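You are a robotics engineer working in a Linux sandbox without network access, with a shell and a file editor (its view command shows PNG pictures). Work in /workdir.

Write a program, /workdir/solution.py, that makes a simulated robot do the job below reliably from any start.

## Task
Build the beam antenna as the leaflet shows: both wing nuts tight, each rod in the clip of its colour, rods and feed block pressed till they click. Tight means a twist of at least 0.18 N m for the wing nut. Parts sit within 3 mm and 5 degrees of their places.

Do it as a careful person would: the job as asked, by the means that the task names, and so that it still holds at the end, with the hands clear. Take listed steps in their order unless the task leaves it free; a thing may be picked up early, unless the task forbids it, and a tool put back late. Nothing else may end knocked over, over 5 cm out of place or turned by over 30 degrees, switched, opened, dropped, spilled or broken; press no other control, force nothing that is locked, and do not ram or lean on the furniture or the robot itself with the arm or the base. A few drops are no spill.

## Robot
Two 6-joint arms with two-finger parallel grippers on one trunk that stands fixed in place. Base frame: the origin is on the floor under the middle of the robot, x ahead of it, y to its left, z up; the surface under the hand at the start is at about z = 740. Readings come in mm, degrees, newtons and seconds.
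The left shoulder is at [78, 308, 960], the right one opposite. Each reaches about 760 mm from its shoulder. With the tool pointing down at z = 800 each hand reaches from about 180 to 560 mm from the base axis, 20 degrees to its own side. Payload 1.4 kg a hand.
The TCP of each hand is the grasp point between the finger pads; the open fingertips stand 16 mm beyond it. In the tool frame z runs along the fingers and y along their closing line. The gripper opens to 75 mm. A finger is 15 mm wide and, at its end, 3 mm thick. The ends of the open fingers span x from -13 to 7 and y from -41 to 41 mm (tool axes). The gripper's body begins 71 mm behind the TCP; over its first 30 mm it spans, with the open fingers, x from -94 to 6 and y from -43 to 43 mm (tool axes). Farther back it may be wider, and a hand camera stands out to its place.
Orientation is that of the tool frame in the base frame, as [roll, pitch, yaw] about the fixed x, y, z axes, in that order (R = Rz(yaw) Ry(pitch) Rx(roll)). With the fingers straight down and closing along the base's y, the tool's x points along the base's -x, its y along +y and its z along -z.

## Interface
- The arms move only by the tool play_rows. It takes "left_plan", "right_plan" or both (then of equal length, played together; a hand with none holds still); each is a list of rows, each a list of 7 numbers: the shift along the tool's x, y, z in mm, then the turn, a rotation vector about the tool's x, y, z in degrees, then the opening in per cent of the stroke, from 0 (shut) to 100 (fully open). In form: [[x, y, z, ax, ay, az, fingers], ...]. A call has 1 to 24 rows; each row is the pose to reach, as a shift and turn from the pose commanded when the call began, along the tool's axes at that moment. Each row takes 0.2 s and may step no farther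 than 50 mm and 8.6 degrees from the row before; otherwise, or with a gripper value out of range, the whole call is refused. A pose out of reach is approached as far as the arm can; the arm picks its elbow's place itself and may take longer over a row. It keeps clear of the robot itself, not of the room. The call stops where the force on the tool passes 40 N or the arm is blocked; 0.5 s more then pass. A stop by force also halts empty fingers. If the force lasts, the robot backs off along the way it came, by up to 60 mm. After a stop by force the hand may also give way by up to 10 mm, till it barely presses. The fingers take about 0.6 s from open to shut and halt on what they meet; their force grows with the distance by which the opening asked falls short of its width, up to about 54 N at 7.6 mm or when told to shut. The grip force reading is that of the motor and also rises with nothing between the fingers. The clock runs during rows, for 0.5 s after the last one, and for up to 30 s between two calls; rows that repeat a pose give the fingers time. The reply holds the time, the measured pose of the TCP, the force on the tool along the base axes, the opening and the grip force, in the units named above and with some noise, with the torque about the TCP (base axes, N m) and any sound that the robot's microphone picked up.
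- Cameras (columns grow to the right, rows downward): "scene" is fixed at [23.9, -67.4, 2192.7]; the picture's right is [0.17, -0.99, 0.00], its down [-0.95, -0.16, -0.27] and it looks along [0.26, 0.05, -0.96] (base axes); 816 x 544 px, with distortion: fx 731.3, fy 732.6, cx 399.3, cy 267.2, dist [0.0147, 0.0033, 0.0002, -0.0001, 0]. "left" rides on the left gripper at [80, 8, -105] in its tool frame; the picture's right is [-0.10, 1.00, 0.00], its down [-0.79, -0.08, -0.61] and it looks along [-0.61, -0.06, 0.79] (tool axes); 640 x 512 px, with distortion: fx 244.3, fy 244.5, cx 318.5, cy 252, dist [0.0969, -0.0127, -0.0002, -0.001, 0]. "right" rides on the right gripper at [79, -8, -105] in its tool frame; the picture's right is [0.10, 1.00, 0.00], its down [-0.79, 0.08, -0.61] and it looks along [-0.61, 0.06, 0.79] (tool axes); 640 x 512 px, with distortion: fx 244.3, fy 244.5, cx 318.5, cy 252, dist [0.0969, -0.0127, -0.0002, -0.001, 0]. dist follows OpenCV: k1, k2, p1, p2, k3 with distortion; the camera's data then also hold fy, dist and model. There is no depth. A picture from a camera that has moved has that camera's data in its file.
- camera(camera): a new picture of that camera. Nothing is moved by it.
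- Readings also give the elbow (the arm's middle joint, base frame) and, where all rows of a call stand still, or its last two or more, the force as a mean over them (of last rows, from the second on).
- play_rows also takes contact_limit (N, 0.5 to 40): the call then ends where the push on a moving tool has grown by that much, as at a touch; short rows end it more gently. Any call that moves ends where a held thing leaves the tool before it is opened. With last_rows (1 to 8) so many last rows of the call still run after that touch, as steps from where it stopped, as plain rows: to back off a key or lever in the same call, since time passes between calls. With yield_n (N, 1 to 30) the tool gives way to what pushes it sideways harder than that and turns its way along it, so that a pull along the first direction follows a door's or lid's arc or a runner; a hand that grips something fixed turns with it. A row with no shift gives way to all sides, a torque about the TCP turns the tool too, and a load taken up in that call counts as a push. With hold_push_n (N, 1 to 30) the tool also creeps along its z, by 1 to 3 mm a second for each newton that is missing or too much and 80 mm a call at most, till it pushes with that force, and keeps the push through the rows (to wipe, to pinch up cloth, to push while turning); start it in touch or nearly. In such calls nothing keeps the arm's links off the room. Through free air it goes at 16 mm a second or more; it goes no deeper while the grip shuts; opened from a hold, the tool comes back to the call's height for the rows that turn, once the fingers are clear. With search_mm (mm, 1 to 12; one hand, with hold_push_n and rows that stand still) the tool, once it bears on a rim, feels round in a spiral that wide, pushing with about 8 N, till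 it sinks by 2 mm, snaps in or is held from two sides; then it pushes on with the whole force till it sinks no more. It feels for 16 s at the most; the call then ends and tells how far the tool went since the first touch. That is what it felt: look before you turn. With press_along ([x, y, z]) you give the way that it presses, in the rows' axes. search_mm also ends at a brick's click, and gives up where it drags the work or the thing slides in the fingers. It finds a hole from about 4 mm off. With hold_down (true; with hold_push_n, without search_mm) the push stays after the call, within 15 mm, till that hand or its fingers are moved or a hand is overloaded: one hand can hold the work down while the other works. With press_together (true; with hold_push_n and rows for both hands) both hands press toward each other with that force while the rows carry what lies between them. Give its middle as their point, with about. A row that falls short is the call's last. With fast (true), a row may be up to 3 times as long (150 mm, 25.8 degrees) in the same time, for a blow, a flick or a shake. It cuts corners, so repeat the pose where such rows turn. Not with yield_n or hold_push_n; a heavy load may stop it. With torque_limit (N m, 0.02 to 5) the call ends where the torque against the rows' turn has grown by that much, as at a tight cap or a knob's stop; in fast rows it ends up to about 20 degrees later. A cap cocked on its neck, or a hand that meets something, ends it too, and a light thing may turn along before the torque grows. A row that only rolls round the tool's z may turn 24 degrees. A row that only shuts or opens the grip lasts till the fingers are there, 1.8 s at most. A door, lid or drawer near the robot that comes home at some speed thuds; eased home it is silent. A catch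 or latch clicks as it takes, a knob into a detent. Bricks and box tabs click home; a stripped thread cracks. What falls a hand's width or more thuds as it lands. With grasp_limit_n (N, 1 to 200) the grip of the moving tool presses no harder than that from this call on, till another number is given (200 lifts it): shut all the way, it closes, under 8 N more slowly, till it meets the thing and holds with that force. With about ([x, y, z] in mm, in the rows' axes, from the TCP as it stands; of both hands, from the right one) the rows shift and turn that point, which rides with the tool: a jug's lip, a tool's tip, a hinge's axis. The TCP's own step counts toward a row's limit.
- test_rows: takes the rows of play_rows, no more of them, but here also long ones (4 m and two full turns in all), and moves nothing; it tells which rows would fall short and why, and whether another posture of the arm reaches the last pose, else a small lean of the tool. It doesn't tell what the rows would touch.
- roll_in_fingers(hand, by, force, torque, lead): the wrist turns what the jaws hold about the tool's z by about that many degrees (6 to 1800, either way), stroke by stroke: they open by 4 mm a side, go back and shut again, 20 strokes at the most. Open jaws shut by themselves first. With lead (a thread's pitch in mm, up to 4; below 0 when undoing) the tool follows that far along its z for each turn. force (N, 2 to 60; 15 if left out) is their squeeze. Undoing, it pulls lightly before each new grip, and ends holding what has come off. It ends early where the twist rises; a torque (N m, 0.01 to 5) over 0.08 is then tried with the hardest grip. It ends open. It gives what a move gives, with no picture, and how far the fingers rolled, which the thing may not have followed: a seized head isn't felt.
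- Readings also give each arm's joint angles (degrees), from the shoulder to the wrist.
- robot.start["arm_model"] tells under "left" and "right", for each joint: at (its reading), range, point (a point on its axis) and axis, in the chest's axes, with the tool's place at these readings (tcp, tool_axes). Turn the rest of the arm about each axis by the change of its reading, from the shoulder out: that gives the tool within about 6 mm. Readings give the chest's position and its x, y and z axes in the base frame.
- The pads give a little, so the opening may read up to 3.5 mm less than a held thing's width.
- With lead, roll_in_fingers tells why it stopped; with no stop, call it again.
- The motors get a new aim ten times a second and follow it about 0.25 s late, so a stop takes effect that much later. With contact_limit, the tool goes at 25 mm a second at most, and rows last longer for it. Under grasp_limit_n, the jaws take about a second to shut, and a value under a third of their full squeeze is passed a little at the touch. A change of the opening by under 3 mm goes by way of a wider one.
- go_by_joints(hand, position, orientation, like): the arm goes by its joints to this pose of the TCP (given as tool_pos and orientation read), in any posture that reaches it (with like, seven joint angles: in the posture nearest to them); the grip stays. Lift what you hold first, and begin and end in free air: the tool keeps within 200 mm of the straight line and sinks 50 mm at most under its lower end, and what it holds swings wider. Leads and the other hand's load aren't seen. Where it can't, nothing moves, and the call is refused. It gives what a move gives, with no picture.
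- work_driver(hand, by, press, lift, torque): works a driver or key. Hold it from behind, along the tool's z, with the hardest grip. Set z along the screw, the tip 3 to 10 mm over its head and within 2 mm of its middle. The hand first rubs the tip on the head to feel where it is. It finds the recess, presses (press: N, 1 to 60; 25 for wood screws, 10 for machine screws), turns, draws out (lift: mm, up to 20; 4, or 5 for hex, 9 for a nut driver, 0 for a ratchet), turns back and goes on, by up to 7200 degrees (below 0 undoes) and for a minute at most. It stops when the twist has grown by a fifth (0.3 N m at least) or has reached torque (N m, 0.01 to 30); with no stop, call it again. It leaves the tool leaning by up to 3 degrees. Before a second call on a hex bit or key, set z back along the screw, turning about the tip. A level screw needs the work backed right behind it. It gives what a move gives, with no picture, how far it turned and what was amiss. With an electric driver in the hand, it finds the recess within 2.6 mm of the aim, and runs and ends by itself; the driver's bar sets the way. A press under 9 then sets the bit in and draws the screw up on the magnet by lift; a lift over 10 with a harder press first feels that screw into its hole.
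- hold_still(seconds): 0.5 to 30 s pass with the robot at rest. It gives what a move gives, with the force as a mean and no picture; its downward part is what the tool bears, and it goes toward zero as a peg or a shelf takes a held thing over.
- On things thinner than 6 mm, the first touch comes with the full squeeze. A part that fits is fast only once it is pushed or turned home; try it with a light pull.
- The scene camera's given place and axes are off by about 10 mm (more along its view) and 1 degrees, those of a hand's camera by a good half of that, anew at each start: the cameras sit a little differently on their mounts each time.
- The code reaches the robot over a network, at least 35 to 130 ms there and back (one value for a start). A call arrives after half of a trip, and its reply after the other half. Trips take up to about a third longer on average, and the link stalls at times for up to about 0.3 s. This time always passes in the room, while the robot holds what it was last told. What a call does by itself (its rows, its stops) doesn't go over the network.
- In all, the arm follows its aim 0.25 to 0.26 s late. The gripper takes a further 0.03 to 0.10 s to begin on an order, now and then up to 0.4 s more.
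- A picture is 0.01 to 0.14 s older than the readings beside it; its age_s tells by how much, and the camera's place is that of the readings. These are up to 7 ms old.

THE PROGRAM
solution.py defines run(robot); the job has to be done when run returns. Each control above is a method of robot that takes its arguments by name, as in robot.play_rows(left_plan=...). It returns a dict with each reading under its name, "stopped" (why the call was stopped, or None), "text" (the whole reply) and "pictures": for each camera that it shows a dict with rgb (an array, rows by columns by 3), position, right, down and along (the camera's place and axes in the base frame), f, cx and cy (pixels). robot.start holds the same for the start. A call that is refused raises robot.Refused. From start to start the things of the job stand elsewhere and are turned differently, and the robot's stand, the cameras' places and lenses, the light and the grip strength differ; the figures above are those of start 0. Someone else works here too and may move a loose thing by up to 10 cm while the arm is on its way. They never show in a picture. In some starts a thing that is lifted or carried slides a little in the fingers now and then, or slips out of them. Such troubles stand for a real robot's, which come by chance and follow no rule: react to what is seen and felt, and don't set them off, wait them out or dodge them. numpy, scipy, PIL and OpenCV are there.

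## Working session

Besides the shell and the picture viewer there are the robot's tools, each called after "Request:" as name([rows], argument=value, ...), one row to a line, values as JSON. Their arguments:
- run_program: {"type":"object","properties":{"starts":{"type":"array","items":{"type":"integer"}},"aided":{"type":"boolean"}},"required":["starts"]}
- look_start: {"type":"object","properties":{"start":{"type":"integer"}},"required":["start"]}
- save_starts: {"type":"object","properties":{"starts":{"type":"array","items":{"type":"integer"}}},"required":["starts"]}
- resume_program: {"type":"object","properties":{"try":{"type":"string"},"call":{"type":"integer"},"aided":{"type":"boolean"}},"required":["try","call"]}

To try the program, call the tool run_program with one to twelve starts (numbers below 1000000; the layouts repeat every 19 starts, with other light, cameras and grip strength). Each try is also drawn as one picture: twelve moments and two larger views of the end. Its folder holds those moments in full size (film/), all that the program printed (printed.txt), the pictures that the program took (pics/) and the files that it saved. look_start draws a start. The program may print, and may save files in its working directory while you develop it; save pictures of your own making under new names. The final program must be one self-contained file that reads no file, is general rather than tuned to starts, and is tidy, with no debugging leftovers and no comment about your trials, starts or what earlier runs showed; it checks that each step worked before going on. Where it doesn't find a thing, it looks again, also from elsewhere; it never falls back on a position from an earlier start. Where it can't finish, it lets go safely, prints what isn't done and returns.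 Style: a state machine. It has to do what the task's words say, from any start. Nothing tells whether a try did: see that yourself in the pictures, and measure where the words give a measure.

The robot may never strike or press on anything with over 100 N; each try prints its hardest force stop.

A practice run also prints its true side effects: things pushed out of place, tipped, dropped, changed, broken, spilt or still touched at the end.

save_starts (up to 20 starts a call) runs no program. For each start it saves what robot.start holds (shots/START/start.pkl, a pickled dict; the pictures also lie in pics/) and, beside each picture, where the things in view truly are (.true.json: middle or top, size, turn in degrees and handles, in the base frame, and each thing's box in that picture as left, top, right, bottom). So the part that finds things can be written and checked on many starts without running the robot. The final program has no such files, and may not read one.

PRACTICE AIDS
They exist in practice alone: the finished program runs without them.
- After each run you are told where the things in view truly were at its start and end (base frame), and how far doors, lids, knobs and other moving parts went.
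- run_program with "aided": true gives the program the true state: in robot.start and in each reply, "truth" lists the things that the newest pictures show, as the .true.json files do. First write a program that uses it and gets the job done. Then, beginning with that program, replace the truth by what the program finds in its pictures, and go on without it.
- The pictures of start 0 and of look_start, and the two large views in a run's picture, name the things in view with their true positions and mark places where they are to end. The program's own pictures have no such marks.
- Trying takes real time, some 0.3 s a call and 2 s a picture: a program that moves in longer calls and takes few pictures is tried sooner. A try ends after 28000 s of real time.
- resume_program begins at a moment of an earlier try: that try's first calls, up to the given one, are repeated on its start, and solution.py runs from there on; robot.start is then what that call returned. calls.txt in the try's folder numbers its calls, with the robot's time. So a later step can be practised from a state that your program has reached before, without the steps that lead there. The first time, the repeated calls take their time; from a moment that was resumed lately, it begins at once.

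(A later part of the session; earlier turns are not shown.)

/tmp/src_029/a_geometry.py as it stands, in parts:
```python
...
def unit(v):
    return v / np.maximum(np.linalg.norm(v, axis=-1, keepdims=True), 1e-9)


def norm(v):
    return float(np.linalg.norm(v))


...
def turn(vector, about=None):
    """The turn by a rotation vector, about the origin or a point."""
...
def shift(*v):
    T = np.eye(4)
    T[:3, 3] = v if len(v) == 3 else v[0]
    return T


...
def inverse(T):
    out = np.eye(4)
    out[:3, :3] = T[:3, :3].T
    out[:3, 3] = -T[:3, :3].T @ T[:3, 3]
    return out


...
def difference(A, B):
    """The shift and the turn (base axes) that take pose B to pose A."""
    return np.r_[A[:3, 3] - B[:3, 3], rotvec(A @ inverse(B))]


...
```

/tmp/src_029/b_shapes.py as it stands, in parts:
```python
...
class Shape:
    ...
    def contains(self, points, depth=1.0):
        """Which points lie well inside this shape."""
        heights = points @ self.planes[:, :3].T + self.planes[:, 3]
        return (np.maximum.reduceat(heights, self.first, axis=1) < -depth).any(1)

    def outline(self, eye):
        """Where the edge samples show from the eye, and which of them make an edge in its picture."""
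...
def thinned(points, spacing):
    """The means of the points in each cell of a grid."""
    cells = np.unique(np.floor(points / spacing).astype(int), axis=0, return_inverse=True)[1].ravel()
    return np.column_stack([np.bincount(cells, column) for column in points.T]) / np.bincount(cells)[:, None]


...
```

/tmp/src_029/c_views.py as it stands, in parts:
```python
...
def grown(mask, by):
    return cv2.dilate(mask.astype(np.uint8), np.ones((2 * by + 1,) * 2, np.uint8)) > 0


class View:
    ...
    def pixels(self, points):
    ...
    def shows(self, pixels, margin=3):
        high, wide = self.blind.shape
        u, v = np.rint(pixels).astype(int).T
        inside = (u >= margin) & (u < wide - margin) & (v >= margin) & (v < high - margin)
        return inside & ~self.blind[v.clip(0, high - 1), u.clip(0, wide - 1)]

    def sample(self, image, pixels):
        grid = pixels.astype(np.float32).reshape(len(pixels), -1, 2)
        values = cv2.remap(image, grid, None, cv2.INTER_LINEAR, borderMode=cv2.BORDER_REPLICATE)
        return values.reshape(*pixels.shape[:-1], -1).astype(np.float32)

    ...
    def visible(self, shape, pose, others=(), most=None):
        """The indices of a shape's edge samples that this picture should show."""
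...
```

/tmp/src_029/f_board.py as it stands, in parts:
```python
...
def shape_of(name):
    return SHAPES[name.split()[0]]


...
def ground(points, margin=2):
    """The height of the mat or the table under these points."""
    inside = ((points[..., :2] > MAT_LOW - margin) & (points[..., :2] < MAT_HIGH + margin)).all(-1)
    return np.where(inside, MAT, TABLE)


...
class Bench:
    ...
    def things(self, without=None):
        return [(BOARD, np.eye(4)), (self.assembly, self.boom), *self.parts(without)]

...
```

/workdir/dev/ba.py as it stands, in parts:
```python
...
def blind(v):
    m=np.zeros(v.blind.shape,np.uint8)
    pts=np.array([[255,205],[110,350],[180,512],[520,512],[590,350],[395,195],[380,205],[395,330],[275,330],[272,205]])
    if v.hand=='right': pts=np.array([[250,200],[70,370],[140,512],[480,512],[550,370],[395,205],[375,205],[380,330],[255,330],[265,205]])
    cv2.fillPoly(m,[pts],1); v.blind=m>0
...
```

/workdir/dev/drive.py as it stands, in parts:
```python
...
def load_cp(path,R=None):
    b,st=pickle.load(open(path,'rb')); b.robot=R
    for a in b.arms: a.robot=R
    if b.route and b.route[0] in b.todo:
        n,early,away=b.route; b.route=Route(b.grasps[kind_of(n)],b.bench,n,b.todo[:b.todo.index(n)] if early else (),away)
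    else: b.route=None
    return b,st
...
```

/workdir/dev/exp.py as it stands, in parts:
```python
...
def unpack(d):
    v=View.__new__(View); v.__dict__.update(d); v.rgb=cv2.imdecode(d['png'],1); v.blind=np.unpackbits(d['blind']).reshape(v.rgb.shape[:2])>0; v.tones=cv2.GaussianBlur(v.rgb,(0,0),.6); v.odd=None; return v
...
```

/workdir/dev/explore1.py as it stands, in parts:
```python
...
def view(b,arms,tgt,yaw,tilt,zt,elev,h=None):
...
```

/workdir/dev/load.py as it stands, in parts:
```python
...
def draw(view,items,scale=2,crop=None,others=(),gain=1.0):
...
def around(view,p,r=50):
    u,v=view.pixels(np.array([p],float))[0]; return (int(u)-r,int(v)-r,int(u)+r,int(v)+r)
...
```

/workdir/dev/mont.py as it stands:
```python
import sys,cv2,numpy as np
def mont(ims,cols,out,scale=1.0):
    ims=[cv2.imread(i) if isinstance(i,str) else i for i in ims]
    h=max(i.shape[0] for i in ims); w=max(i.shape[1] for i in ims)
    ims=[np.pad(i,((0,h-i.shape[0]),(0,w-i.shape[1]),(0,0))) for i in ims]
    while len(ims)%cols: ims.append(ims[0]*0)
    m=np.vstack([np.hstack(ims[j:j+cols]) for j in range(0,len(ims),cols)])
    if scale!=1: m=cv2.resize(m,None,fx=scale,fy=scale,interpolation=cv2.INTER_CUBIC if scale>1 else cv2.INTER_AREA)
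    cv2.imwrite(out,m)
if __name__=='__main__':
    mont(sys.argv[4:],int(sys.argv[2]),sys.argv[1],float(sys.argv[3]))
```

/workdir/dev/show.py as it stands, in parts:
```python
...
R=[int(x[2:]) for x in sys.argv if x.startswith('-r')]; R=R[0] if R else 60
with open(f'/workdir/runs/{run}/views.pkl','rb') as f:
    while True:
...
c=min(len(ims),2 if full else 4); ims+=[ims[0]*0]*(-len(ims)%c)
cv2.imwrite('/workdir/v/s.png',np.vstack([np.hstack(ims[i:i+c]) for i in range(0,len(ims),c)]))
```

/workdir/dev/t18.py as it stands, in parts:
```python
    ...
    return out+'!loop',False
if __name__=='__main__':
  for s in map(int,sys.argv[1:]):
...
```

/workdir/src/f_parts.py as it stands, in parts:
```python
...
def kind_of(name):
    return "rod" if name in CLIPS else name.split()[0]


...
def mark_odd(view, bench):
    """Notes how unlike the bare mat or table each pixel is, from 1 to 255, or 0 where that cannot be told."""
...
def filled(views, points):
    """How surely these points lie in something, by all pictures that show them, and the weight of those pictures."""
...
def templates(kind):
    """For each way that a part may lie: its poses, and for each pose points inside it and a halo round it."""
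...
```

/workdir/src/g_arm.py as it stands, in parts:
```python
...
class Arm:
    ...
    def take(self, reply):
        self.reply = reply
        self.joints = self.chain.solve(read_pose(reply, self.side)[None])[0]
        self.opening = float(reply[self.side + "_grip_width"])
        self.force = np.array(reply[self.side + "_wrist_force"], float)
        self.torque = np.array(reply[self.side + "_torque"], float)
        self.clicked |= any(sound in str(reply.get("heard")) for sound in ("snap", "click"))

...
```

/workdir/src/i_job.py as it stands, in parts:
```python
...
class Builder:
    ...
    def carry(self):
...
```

```bash
cd /workdir/dev; cat load.py; cat > t40.py <<'EOF'
"""perched cases of the stress runs: views, bench and the true pose"""
from drive import *
import re,glob
def cases(runs):
    out=[]
    for run in runs:
        log=open(f'/workdir/runs/{run}/log.txt').read().splitlines(); lost=None; V=None
        for l in log:
            n=int(l[1:].split()[0]) if l.startswith('[') and l[1].isdigit() else None
            if n is None: continue
            if ' LOST ' in l and (lost is None or lost[2]): lost=[n,None,False]
            if '== SEEK' in l and lost and lost[1] is None: lost[1]=n
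            if ' plan ' in l: lost=None
            if ' MISSED ' in l and lost and len(lost)==3: lost.append(n)
            if ' HELPED ' in l and lost and len(lost)==4:
                P=np.array(eval(l[l.index('[',3):])).reshape(4,4); P[:3,:3]=Rotation.from_matrix(P[:3,:3]).as_matrix()
                b,_=load_cp(f'/workdir/runs/{run}/cp/{lost[1]}.pkl'); V=V or [d for d in raw(run)]
                out.append(dict(tag=f'{run}:{lost[1]}',name=b.name,bench=b.bench,near=b.hints.get(b.name),P=P,views=[d for d in V if lost[1]<d['note']['n']<=lost[3]])); lost=None
    return out
def raw(run):
    with open(f'/workdir/runs/{run}/views.pkl','rb') as f:
        while True:
            try: yield pickle.load(f)
            except EOFError: return
if __name__=='__main__':
    C=cases(['031_start38','031_start40','031_start42']); C=[c for c in C if not(c['tag'].startswith('031_start40') and int(c['tag'].split(':')[1])>800)]
    pickle.dump(C,open('perched.pkl','wb')); rows=[]
    for c in C:
        print(c['tag'],c['name'],c['near'],len(c['views']),carry(c['P'],shape_of(c['name']).middle).round())
        ims=[]
        for d in c['views'][:9]:
            v=unpack(d); ims.append(cv2.resize(draw(v,[],2,around(v,carry(c['P'],shape_of(c['name']).middle),45),gain=1.2),(180,180)))
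        ims+=[ims[0]*0]*(9-len(ims)); rows.append(np.hstack(ims))
    cv2.imwrite('/workdir/v/s.png',np.vstack(rows))
EOF
python t40.py
```

```text
import os
os.environ.setdefault('OPENBLAS_NUM_THREADS','1')
import glob as _g, pickle, json, time, sys
LOG=[None]
def note(*a):
    if LOG[0]: LOG[0](*[round(float(x),2) if isinstance(x,(float,np.floating)) else x for x in a])
for _f in sorted(_g.glob('/workdir/src/*.py')): exec(compile(open(_f).read(),_f,'exec'))
np.set_printoptions(precision=2,suppress=True,linewidth=170)
from mont import mont
def draw(view,items,scale=2,crop=None,others=(),gain=1.0):
    im=cv2.cvtColor(view.rgb,cv2.COLOR_RGB2BGR)
    if gain!=1: im=(255*(im/255.)**(1/gain)).astype(np.uint8)
    x0,y0,x1,y1=crop or (0,0,im.shape[1],im.shape[0])
    im=cv2.warpAffine(im,np.array([[scale,0,-x0*scale+(scale-1)/2],[0,scale,-y0*scale+(scale-1)/2]],float),(int((x1-x0)*scale),int((y1-y0)*scale)),flags=cv2.INTER_CUBIC)
    for k,(s,T) in enumerate(items):
        i=view.visible(s,T,[o for o in list(items)+list(others) if o[1] is not T])
        P=carry(T,s.outline(carry(inverse(T),view.pose[:3,3]))[0][i])
        for u,v in (view.pixels(P)-[x0,y0]+.5)*scale-.5:
            cv2.circle(im,(int(u*8),int(v*8)),7,[(255,0,255),(0,255,0),(0,255,255),(0,0,255),(255,255,0)][k%5],-1,cv2.LINE_AA,3)
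    return im
def around(view,p,r=50):
    u,v=view.pixels(np.array([p],float))[0]; return (int(u)-r,int(v)-r,int(u)+r,int(v)+r)
def logviews(run):
    log=pickle.load(open(f'/workdir/runs/{run}/log.pkl','rb')); out=[]; last=None
    for n,r in log:
        if n=='pic':
            for c,p in r['pictures'].items():
                v=View(p); v.hand=c; v.reading=last; v.given=v.pose.copy(); out.append(v)
        elif 'left_tool_pos' in r: last=r
    return out
031_start38:113 nut 2 [ -5.17 165.63 752.  ] 9 [ -5. 138. 793.]
031_start38:306 white [ -5.4   62.93 752.  ] 9 [ -2.  88. 803.]
031_start38:480 brown [ -2.47  22.68 752.  ] 9 [  0.  22. 799.]
031_start40:67 bracket [ -6.55 191.69 752.  ] 9 [  1. 190. 792.]
031_start40:213 nut 2 [ -2.9  158.08 752.  ] 9 [  5. 149. 800.]
031_start40:735 green [  -5.53 -163.76  752.  ] 9 [  4. -44. 798.]
031_start42:61 bracket [ -5.53 189.27 752.  ] 9 [-11. 188. 795.]
031_start42:321 white [ -8.97  64.27 752.  ] 9 [ 39. -10. 787.]
```

View /workdir/v/s.png

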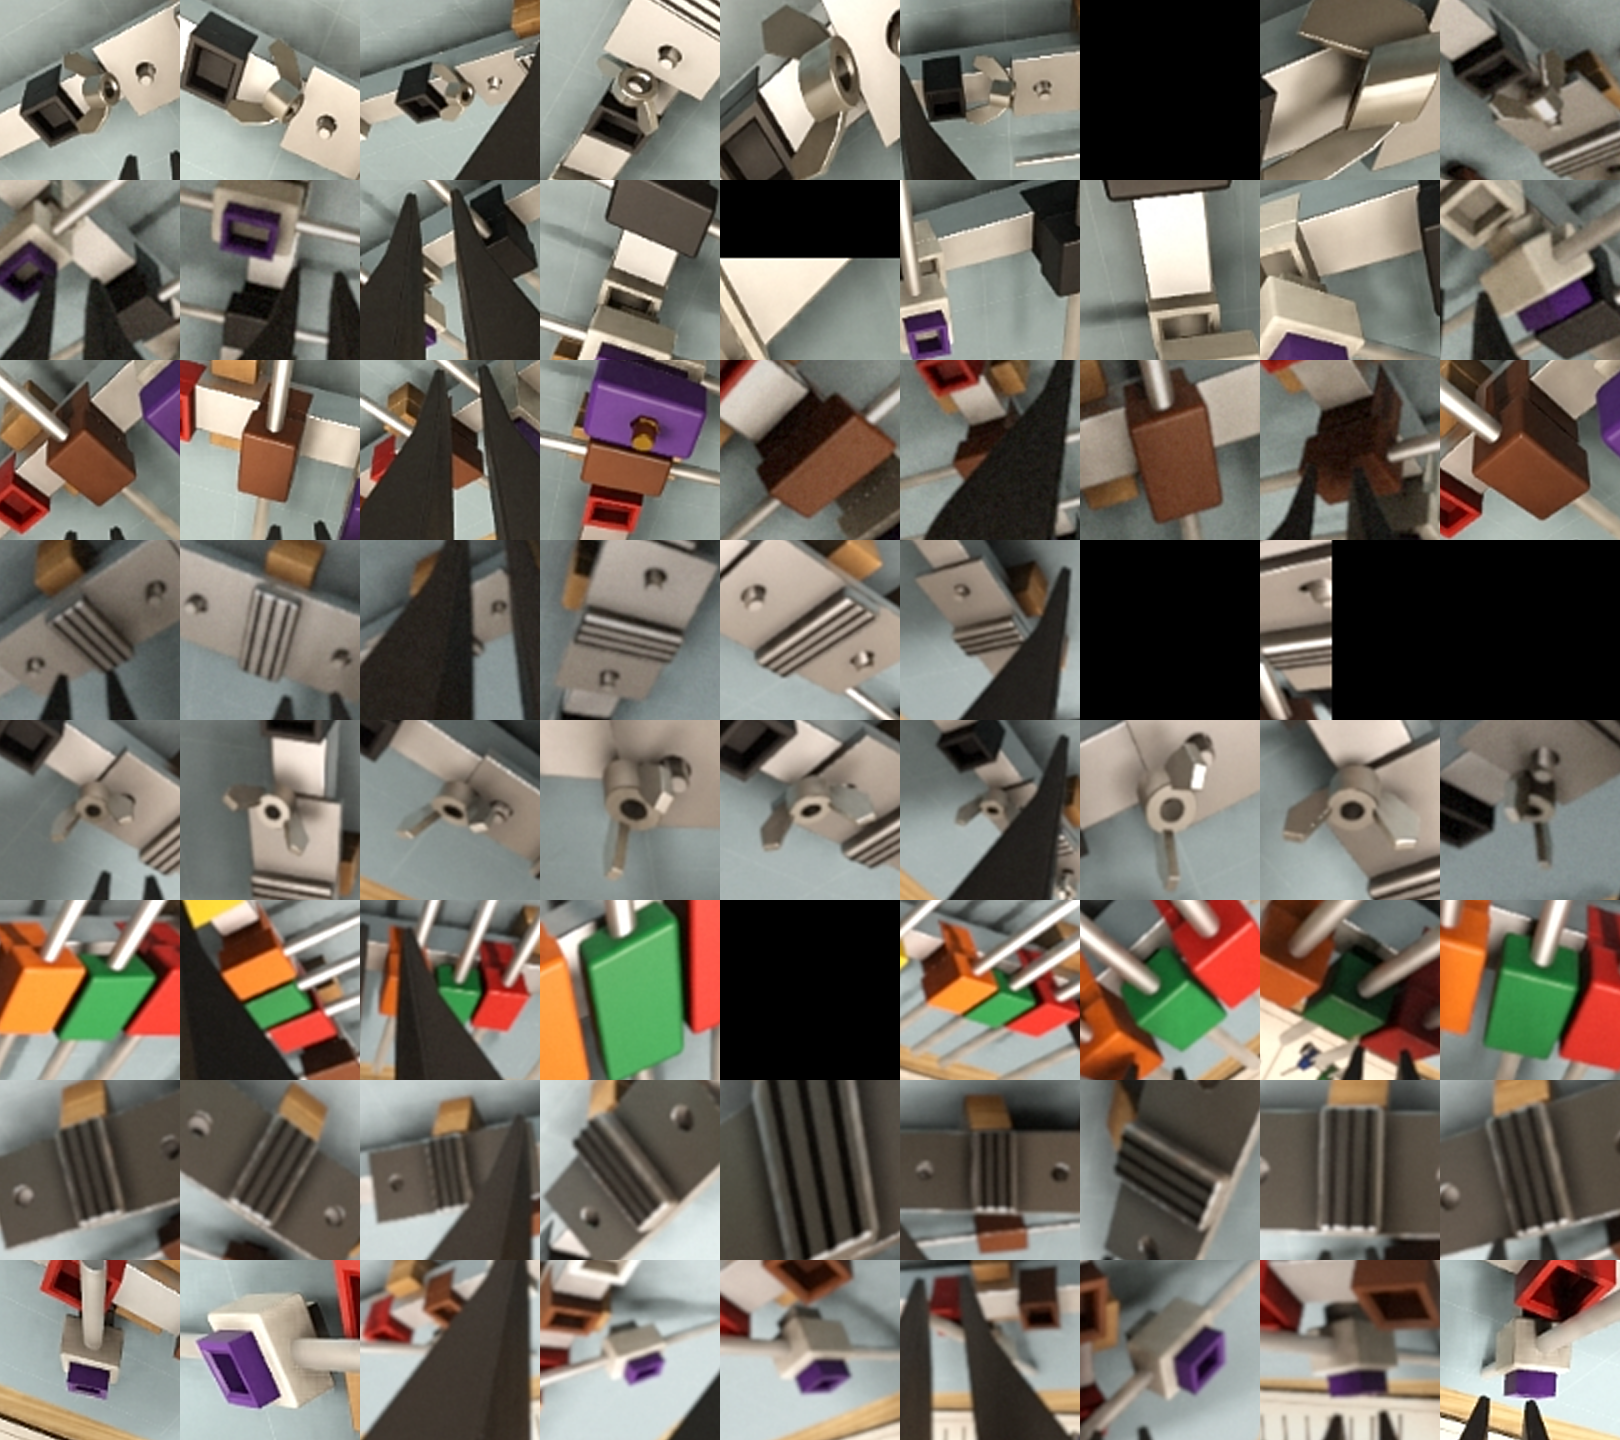

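```bash
cd /workdir/dev; cat > t41.py <<'EOF'
from t40 import *
def tumbles(views, name, area, count):
    shape, random = shape_of(name), np.random.default_rng(0)
    low, high = np.array([-180, area[0, 1] - 60, TABLE]), np.array([180, area[1, 1] + 60, 890])
    grid = np.stack(np.meshgrid(*(np.arange(a, b, 3.0) for a, b in zip(low, high)), indexing="ij"), -1)
    space = np.array([np.where(layer[..., 2] > ground(layer), filled(views, layer)[0], -0.3) for layer in grid], np.float32)
    core=CORES[kind_of(name)]
    half, groups = templates(kind_of(name))
    inside = groups[0][2][0][:half]
    around=(shape.cloud[::3, None] + 6.5*unit(random.standard_normal((len(shape.cloud[::3]),4,3)))).reshape(-1,3)
    around=around[(cKDTree(shape.cloud).query(around)[0]>4.5)&~shape.contains(around)]
    around=around[random.choice(len(around),half)]
    probes=np.vstack([inside,around-core]).astype(np.float32)
    weights = np.repeat([1, -1], half).astype(np.float32) / half
    strides = np.array(space.strides) // space.itemsize
    def score(places,turns):
        cells=np.rint((probes@turns.as_matrix().transpose(0,2,1).astype(np.float32)+(places-low)[:,None].astype(np.float32))/3).astype(np.int32)
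        return space.take(cells@strides,mode='clip')@weights
    from scipy.ndimage import gaussian_filter
    odds=np.maximum(gaussian_filter(space,1.5)-.2,0)**2*(abs(grid[...,0])<80)*(grid[...,2]<835)*(grid[...,1]>area[0,1])*(grid[...,1]<area[1,1])
    N=30000
    places=grid.reshape(-1,3)[random.choice(odds.size,N,p=odds.ravel()/odds.sum())]; turns=Rotation.random(N,random_state=0)
    for keep_,scatter in((3000,1),(1500,.7),(1000,.5),(600,.3),(count,0)):
        s=score(places,turns); order=np.argsort(-s)
        key=np.c_[np.floor(places/10),np.floor(turns.as_matrix()[:,:,2]/.6),np.floor(abs(turns.as_matrix()[:,:,1])/.4)][order]
        best=order[np.sort(np.unique(key,axis=0,return_index=True)[1])[:keep_]]
        if not scatter: break
        k=np.tile(best,N//len(best)); step=random.standard_normal((len(k),6))*scatter*(np.arange(len(k))>=len(best))[:,None]
        places,turns=places[k]+4*step[:,:3],Rotation.from_rotvec(step[:,3:]*([12,12,12] if kind_of(name)!='rod' else 8),degrees=True)*turns[k]
    out=[]
    for k in best:
        T=shift(places[k]); T[:3,:3]=turns[k].as_matrix(); out.append(T@shift(-core))
    return out,s[best],score
def dist(name,A,B):
    c=shift(CORES[kind_of(name)])
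    return min(((norm(d[:3]),norm(d[3:])) for h in(0,180) for d in [difference(A@c@turn(h*Z),B@c)]),key=lambda r:r[1])
if __name__=='__main__':
  for c in pickle.load(open('perched.pkl','rb')):
    vs=[unpack(d) for d in c['views']]; b=c['bench']; n=c['name']; t0=time.time()
    for v in vs: mark_odd(v,b)
    area=np.clip([c['near'][:2]-150,c['near'][:2]+150],*AREA)
    P,s,score=tumbles(vs,n,area,300); D=np.array([dist(n,T,c['P']) for T in P]); ok=np.flatnonzero((D[:,0]<7)&(D[:,1]<25))
    print(c['tag'],n,round(time.time()-t0),'top',s[[0,10,100,299]],'true',score(carry(c['P'],CORES[kind_of(n)])[None],Rotation.from_matrix(c['P'][None,:3,:3])),'ranks',ok[:6],D[ok[:3]].round().tolist(),'first',D[:3].round().tolist(),flush=True)
EOF
python t41.py
```

```text
031_start38:113 nut 2 2 top [0.8  0.76 0.72 0.69] true [0.14] ranks [] [] first [[133.0, 123.0], [130.0, 131.0], [134.0, 114.0]]
031_start38:306 white 3 top [0.57 0.54 0.47 0.44] true [0.07] ranks [] [] first [[157.0, 138.0], [165.0, 112.0], [164.0, 112.0]]
031_start38:480 brown 2 top [0.53 0.46 0.41 0.38] true [0.4] ranks [102 174] [[1.0, 11.0], [3.0, 9.0]] first [[6.0, 106.0], [5.0, 142.0], [5.0, 148.0]]
031_start40:67 bracket 3 top [0.69 0.67 0.6  0.55] true [0.08] ranks [] [] first [[160.0, 2.0], [156.0, 6.0], [157.0, 5.0]]
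031_start40:213 nut 2 2 top [0.84 0.82 0.75 0.72] true [0.47] ranks [] [] first [[78.0, 144.0], [76.0, 139.0], [63.0, 151.0]]
031_start40:735 green 2 top [0.6  0.57 0.51 0.47] true [0.34] ranks [] [] first [[53.0, 166.0], [54.0, 177.0], [54.0, 178.0]]
031_start42:61 bracket 3 top [0.75 0.71 0.67 0.61] true [-0.06] ranks [] [] first [[93.0, 58.0], [93.0, 57.0], [95.0, 56.0]]
031_start42:321 white 2 top [0.76 0.69 0.58 0.52] true [0.47] ranks [] [] first [[222.0, 129.0], [225.0, 145.0], [224.0, 144.0]]
```

```bash
cd /workdir/dev; cat > t42.py <<'EOF'
from t41 import *
def strange_edges(view, things):
    known = np.zeros(view.blind.shape, bool)
    for k,(shape, pose) in enumerate(things):
        index = view.visible(shape, pose, things[:k]+things[k+1:])
        points = carry(pose, shape.outline(carry(inverse(pose), view.pose[:3, 3]))[0][index])
        along = shape.along[index] @ pose[:3, :3].T
        u, v = np.rint(view.pixels(points[:, None] + along[:, None] * np.linspace(-1.5, 1.5, 7)[:, None])).astype(int).reshape(-1, 2).T
        known[v.clip(0,known.shape[0]-1), u.clip(0,known.shape[1]-1)] = True
    tones = (np.log1p(cv2.GaussianBlur(view.rgb,(0,0),.9) / 30) * 110).astype(np.uint8)
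    edges = (cv2.Canny(tones, 14, 30, L2gradient=True) > 0) & ~grown(known, 2) & ~view.blind
    return edges,known
if __name__=='__main__':
  rows=[]
  for c in pickle.load(open('perched.pkl','rb')):
    vs=[unpack(d) for d in c['views']]; b=c['bench']; n=c['name']; ims=[]
    for v in vs[:4:1]:
        e,k=strange_edges(v,b.things()); v.rgb=v.rgb.copy(); v.rgb[e]=255,0,255
        ims.append(cv2.resize(draw(v,[],2,around(v,carry(c['P'],shape_of(n).middle),100),gain=1.2),(400,400)))
    rows.append(np.hstack(ims))
  cv2.imwrite('/workdir/v/s.png',np.vstack([rows[i] for i in(0,3,5,7)]))
EOF
python t42.py
```

```text
(no output)
```

View /workdir/v/s.png

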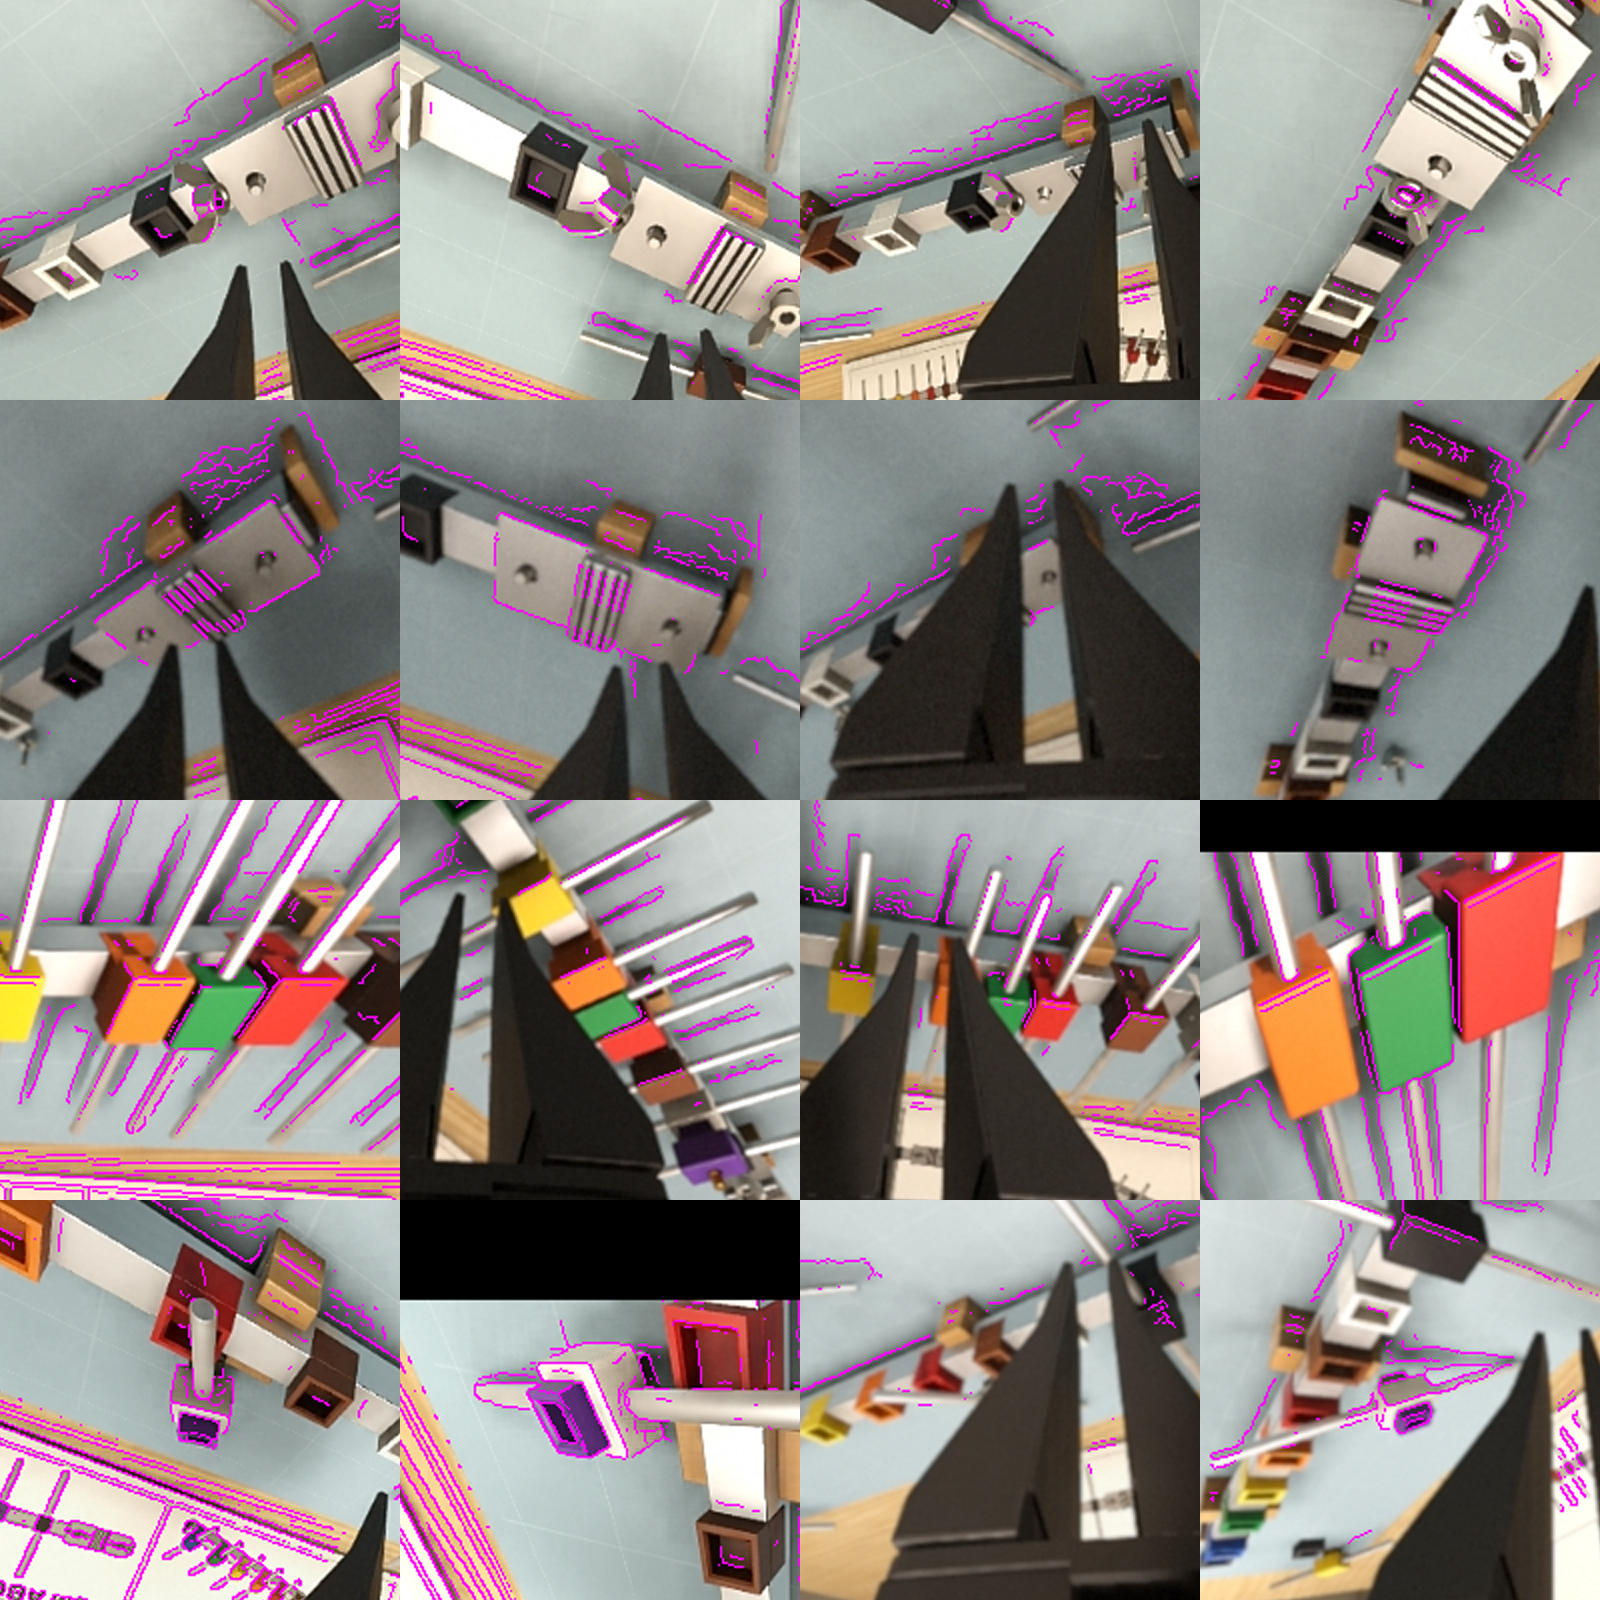

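```bash
cd /workdir/dev; cat > t42.py <<'EOF'
from t41 import *
from scipy.ndimage import gaussian_filter
TH=float(os.environ.get('TH',40)); TAU=float(os.environ.get('TAU',2))
def strange_edges(view, things):
    known = np.zeros(view.blind.shape, bool)
    for k,(shape, pose) in enumerate(things):
        index = view.visible(shape, pose, things[:k]+things[k+1:])
        points = carry(pose, shape.outline(carry(inverse(pose), view.pose[:3, 3]))[0][index])
        along = shape.along[index] @ pose[:3, :3].T
        u, v = np.rint(view.pixels(points[:, None] + along[:, None] * np.linspace(-1.5, 1.5, 7)[:, None])).astype(int).reshape(-1, 2).T
        known[v.clip(0,known.shape[0]-1), u.clip(0,known.shape[1]-1)] = True
    tones = (np.log1p(cv2.GaussianBlur(view.rgb,(0,0),.9) / 30) * 110).astype(np.uint8)
    edges = (cv2.Canny(tones, TH*.7, TH, L2gradient=True) > 0) & ~grown(known, 2) & ~view.blind
    return cv2.distanceTransform((~edges).astype(np.uint8),cv2.DIST_L2,3)
def tumbles(views, name, area, things, count):
    shape, random = shape_of(name), np.random.default_rng(0)
    low, high = np.array([-130, area[0, 1] - 40, TABLE]), np.array([130, area[1, 1] + 40, 860])
    grid = np.stack(np.meshgrid(*(np.arange(a, b, 2.0,dtype=np.float32) for a, b in zip(low, high)), indexing="ij"), -1)
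    total,weights=np.zeros((2,*grid.shape[:3]),np.float32)
    for v in views:
        D=strange_edges(v,things)
        for k,layer in enumerate(grid):
            px=v.pixels(layer.reshape(-1,3)); ok=v.shows(px).reshape(layer.shape[:2]); r=np.linalg.norm(layer-v.pose[:3,3],axis=-1)
            d=v.sample(D,px.reshape(*layer.shape[:2],2))[...,0]*r/240
            total[k]+=ok/(1+(d/TAU)**2); weights[k]+=ok
    space=(total/(weights+1.5))**2*(grid[...,2]>ground(grid))
    core=CORES[kind_of(name)]
    probes=thinned(shape.point,3 if kind_of(name)=='nut' else 5)
    probes=(shape.point[random.choice(len(shape.point),120)]-core).astype(np.float32)
    strides = np.array(space.strides) // space.itemsize
    def score(places,turns):
        cells=np.rint((probes@turns.as_matrix().transpose(0,2,1).astype(np.float32)+(places-low)[:,None].astype(np.float32))/2).astype(np.int32)
        return space.take(cells@strides,mode='clip').mean(1)
    odds=gaussian_filter(space,4).astype(float)**3*(abs(grid[...,0])<70)*(grid[...,2]<835)*(grid[...,1]>area[0,1])*(grid[...,1]<area[1,1])
    N=40000
    places=grid.reshape(-1,3)[random.choice(odds.size,N,p=odds.ravel()/odds.sum())]; turns=Rotation.random(N,random_state=0)
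    for keep_,scatter in((4000,1),(2000,.7),(1000,.5),(600,.3),(count,0)):
        s=score(places,turns); order=np.argsort(-s)
        key=np.c_[np.floor(places/10),np.floor(turns.as_matrix()[:,:,2]/.6),np.floor(abs(turns.as_matrix()[:,:,1])/.4)][order]
        best=order[np.sort(np.unique(key,axis=0,return_index=True)[1])[:keep_]]
        if not scatter: break
        k=np.tile(best,N//len(best)); step=random.standard_normal((len(k),6))*scatter*(np.arange(len(k))>=len(best))[:,None]
        places,turns=places[k]+4*step[:,:3],Rotation.from_rotvec(step[:,3:]*([12,12,12] if kind_of(name)!='rod' else 8),degrees=True)*turns[k]
    out=[]
    for k in best:
        T=shift(places[k]); T[:3,:3]=turns[k].as_matrix(); out.append(T@shift(-core))
    return out,s[best],score
if __name__=='__main__':
  for c in pickle.load(open('perched.pkl','rb')):
    vs=[unpack(d) for d in c['views']]; b=c['bench']; n=c['name']; t0=time.time()
    area=np.clip([c['near'][:2]-150,c['near'][:2]+150],*AREA)
    P,s,score=tumbles(vs,n,area,b.things(),300); D=np.array([dist(n,T,c['P']) for T in P]); ok=np.flatnonzero((D[:,0]<7)&(D[:,1]<25))
    print(c['tag'],n,round(time.time()-t0),'top',s[[0,10,100,299]],'true',score(carry(c['P'],CORES[kind_of(n)])[None],Rotation.from_matrix(c['P'][None,:3,:3])),'ranks',ok[:6],D[ok[:3]].round().tolist(),'first',D[:3].round().tolist(),flush=True)
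EOF
(python t42.py > /tmp/a.txt &  TH=60 TAU=1.3 python t42.py > /tmp/b.txt; wait); cat /tmp/a.txt /tmp/b.txt
```

```text
031_start38:113 nut 2 3 top [0.36 0.34 0.33 0.32] true [0.23] ranks [] [] first [[130.0, 75.0], [136.0, 136.0], [136.0, 132.0]]
031_start38:306 white 3 top [0.31 0.3  0.28 0.27] true [0.05] ranks [] [] first [[29.0, 62.0], [31.0, 52.0], [27.0, 81.0]]
031_start38:480 brown 3 top [0.27 0.26 0.25 0.25] true [0.22] ranks [] [] first [[87.0, 137.0], [101.0, 131.0], [89.0, 147.0]]
031_start40:67 bracket 3 top [0.34 0.32 0.31 0.3 ] true [0.22] ranks [] [] first [[146.0, 61.0], [157.0, 67.0], [145.0, 58.0]]
031_start40:213 nut 2 3 top [0.43 0.42 0.41 0.4 ] true [0.37] ranks [] [] first [[113.0, 94.0], [115.0, 98.0], [115.0, 86.0]]
031_start40:735 green 3 top [0.27 0.26 0.26 0.25] true [0.18] ranks [] [] first [[71.0, 131.0], [72.0, 137.0], [72.0, 158.0]]
031_start42:61 bracket 3 top [0.34 0.33 0.31 0.3 ] true [0.29] ranks [ 81 121 186 255 290] [[1.0, 20.0], [1.0, 14.0], [5.0, 7.0]] first [[3.0, 82.0], [16.0, 107.0], [4.0, 80.0]]
031_start42:321 white 3 top [0.34 0.32 0.31 0.3 ] true [0.33] ranks [0 1 2 3 4 5] [[3.0, 8.0], [4.0, 3.0], [4.0, 3.0]] first [[3.0, 8.0], [4.0, 3.0], [4.0, 3.0]]
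031_start38:113 nut 2 3 top [0.18 0.17 0.15 0.13] true [0.14] ranks [40 55 62 83 86 92] [[1.0, 9.0], [1.0, 5.0], [1.0, 6.0]] first [[103.0, 99.0], [106.0, 141.0], [102.0, 108.0]]
031_start38:306 white 3 top [0.21 0.19 0.17 0.16] true [0.02] ranks [] [] first [[29.0, 64.0], [31.0, 51.0], [30.0, 60.0]]
031_start38:480 brown 3 top [0.16 0.15 0.14 0.13] true [0.14] ranks [  1  12  17  20  30 119] [[1.0, 5.0], [1.0, 6.0], [2.0, 5.0]] first [[6.0, 160.0], [1.0, 5.0], [4.0, 138.0]]
031_start40:67 bracket 3 top [0.15 0.14 0.14 0.13] true [0.13] ranks [ 1 17 23 25 51 82] [[2.0, 11.0], [1.0, 7.0], [2.0, 13.0]] first [[5.0, 76.0], [2.0, 11.0], [10.0, 68.0]]
031_start40:213 nut 2 3 top [0.26 0.24 0.22 0.21] true [0.25] ranks [ 5 12 16 20 40 61] [[1.0, 9.0], [1.0, 9.0], [1.0, 5.0]] first [[36.0, 63.0], [34.0, 67.0], [36.0, 51.0]]
031_start40:735 green 3 top [0.16 0.16 0.15 0.14] true [0.11] ranks [] [] first [[59.0, 135.0], [58.0, 125.0], [55.0, 127.0]]
031_start42:61 bracket 3 top [0.22 0.21 0.19 0.18] true [0.18] ranks [ 0  1  2  3  5 10] [[1.0, 6.0], [2.0, 10.0], [3.0, 2.0]] first [[1.0, 6.0], [2.0, 10.0], [3.0, 2.0]]
031_start42:321 white 3 top [0.23 0.21 0.19 0.18] true [0.2] ranks [0 1 2 3 4 5] [[2.0, 3.0], [3.0, 8.0], [2.0, 12.0]] first [[2.0, 3.0], [3.0, 8.0], [2.0, 12.0]]
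```

```bash
cd /workdir/dev; (TH=80 TAU=1.3 python t42.py > /tmp/a.txt &  TH=60 TAU=0.8 python t42.py > /tmp/b.txt; wait;TH=110 TAU=1.5 python t42.py > /tmp/c.txt &  TH=80 TAU=0.9 python t42.py > /tmp/d.txt; wait); cat /tmp/[abcd].txt | cut -c1-200
```

```text
031_start38:113 nut 2 3 top [0.15 0.14 0.13 0.12] true [0.13] ranks [ 0  1  2  8  9 11] [[1.0, 19.0], [2.0, 15.0], [2.0, 23.0]] first [[1.0, 19.0], [2.0, 15.0], [2.0, 23.0]]
031_start38:306 white 3 top [0.19 0.17 0.15 0.15] true [0.02] ranks [] [] first [[30.0, 49.0], [29.0, 54.0], [29.0, 48.0]]
031_start38:480 brown 3 top [0.16 0.13 0.12 0.11] true [0.13] ranks [] [] first [[2.0, 140.0], [2.0, 148.0], [4.0, 143.0]]
031_start40:67 bracket 3 top [0.14 0.13 0.13 0.12] true [0.12] ranks [ 0  1  2  3  4 16] [[4.0, 3.0], [4.0, 4.0], [2.0, 4.0]] first [[4.0, 3.0], [4.0, 4.0], [2.0, 4.0]]
031_start40:213 nut 2 3 top [0.24 0.23 0.2  0.19] true [0.2] ranks [171 286 297] [[2.0, 3.0], [1.0, 23.0], [1.0, 8.0]] first [[34.0, 59.0], [36.0, 62.0], [33.0, 76.0]]
031_start40:735 green 3 top [0.16 0.15 0.14 0.13] true [0.11] ranks [ 28 198] [[4.0, 16.0], [2.0, 11.0]] first [[13.0, 82.0], [19.0, 37.0], [8.0, 122.0]]
031_start42:61 bracket 3 top [0.21 0.19 0.17 0.16] true [0.16] ranks [0 1 2 5 8 9] [[2.0, 8.0], [3.0, 3.0], [1.0, 11.0]] first [[2.0, 8.0], [3.0, 3.0], [1.0, 11.0]]
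031_start42:321 white 3 top [0.22 0.2  0.18 0.17] true [0.19] ranks [0 1 2 3 4 5] [[2.0, 6.0], [3.0, 11.0], [2.0, 5.0]] first [[2.0, 6.0], [3.0, 11.0], [2.0, 5.0]]
031_start38:113 nut 2 3 top [0.12 0.11 0.1  0.09] true [0.08] ranks [197] [[2.0, 22.0]] first [[105.0, 126.0], [105.0, 143.0], [107.0, 116.0]]
031_start38:306 white 3 top [0.12 0.11 0.1  0.09] true [0.01] ranks [] [] first [[29.0, 62.0], [30.0, 56.0], [30.0, 52.0]]
031_start38:480 brown 3 top [0.11 0.1  0.09 0.08] true [0.09] ranks [] [] first [[82.0, 145.0], [83.0, 142.0], [81.0, 145.0]]
031_start40:67 bracket 3 top [0.1  0.09 0.09 0.08] true [0.08] ranks [ 0  5  8 24 25 38] [[2.0, 3.0], [3.0, 4.0], [3.0, 4.0]] first [[2.0, 3.0], [9.0, 68.0], [15.0, 144.0]]
031_start40:213 nut 2 3 top [0.16 0.15 0.14 0.13] true [0.16] ranks [14 27 58 59 61 79] [[1.0, 8.0], [2.0, 7.0], [2.0, 12.0]] first [[35.0, 62.0], [33.0, 67.0], [37.0, 75.0]]
031_start40:735 green 3 top [0.09 0.09 0.09 0.08] true [0.06] ranks [] [] first [[14.0, 127.0], [9.0, 116.0], [56.0, 126.0]]
031_start42:61 bracket 3 top [0.14 0.12 0.11 0.11] true [0.09] ranks [ 0  1  2  4  7 10] [[2.0, 2.0], [4.0, 3.0], [3.0, 7.0]] first [[2.0, 2.0], [4.0, 3.0], [3.0, 7.0]]
031_start42:321 white 3 top [0.14 0.12 0.11 0.11] true [0.11] ranks [ 0  1  3 22 47 58] [[3.0, 9.0], [3.0, 8.0], [4.0, 13.0]] first [[3.0, 9.0], [3.0, 8.0], [60.0, 85.0]]
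031_start38:113 nut 2 3 top [0.15 0.14 0.13 0.13] true [0.13] ranks [ 4  9 14 23 69 84] [[1.0, 5.0], [1.0, 8.0], [2.0, 5.0]] first [[3.0, 36.0], [5.0, 91.0], [5.0, 105.0]]
031_start38:306 white 3 top [0.2  0.19 0.15 0.14] true [0.02] ranks [] [] first [[29.0, 58.0], [30.0, 60.0], [30.0, 59.0]]
031_start38:480 brown 3 top [0.14 0.13 0.11 0.1 ] true [0.12] ranks [11 20 31 76 94] [[5.0, 19.0], [3.0, 19.0], [3.0, 8.0]] first [[2.0, 175.0], [1.0, 171.0], [5.0, 142.0]]
031_start40:67 bracket 3 top [0.14 0.13 0.13 0.12] true [0.13] ranks [] [] first [[11.0, 73.0], [11.0, 74.0], [9.0, 66.0]]
031_start40:213 nut 2 3 top [0.26 0.25 0.22 0.2 ] true [0.18] ranks [] [] first [[34.0, 46.0], [36.0, 61.0], [37.0, 61.0]]
031_start40:735 green 3 top [0.17 0.16 0.15 0.15] true [0.11] ranks [] [] first [[13.0, 45.0], [9.0, 126.0], [13.0, 111.0]]
031_start42:61 bracket 2 top [0.2  0.19 0.16 0.15] true [0.16] ranks [0 1 3 4 5 6] [[1.0, 12.0], [3.0, 12.0], [3.0, 13.0]] first [[1.0, 12.0], [3.0, 12.0], [5.0, 178.0]]
031_start42:321 white 3 top [0.22 0.2  0.18 0.17] true [0.19] ranks [0 1 2 3 4 5] [[3.0, 6.0], [2.0, 6.0], [3.0, 8.0]] first [[3.0, 6.0], [2.0, 6.0], [3.0, 8.0]]
031_start38:113 nut 2 3 top [0.1  0.09 0.08 0.08] true [0.09] ranks [ 0  1  4  6 13 14] [[3.0, 7.0], [1.0, 17.0], [2.0, 8.0]] first [[3.0, 7.0], [1.0, 17.0], [2.0, 38.0]]
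031_start38:306 white 3 top [0.14 0.12 0.1  0.1 ] true [0.01] ranks [] [] first [[29.0, 62.0], [29.0, 54.0], [29.0, 61.0]]
031_start38:480 brown 3 top [0.1  0.09 0.08 0.08] true [0.09] ranks [] [] first [[2.0, 148.0], [7.0, 153.0], [61.0, 103.0]]
031_start40:67 bracket 3 top [0.1  0.1  0.09 0.09] true [0.08] ranks [ 88 201] [[2.0, 8.0], [3.0, 7.0]] first [[12.0, 143.0], [19.0, 17.0], [13.0, 142.0]]
031_start40:213 nut 2 3 top [0.17 0.16 0.14 0.13] true [0.14] ranks [ 89  90 165 273] [[2.0, 8.0], [1.0, 12.0], [1.0, 7.0]] first [[34.0, 73.0], [33.0, 78.0], [34.0, 51.0]]
031_start40:735 green 2 top [0.11 0.1  0.09 0.09] true [0.07] ranks [] [] first [[56.0, 31.0], [56.0, 26.0], [20.0, 38.0]]
031_start42:61 bracket 2 top [0.14 0.12 0.11 0.11] true [0.1] ranks [0 1 2 4 5 7] [[1.0, 6.0], [1.0, 8.0], [3.0, 8.0]] first [[1.0, 6.0], [1.0, 8.0], [3.0, 8.0]]
031_start42:321 white 3 top [0.15 0.14 0.12 0.11] true [0.12] ranks [0 1 2 3 4 5] [[3.0, 2.0], [3.0, 2.0], [2.0, 17.0]] first [[3.0, 2.0], [3.0, 2.0], [2.0, 17.0]]
```

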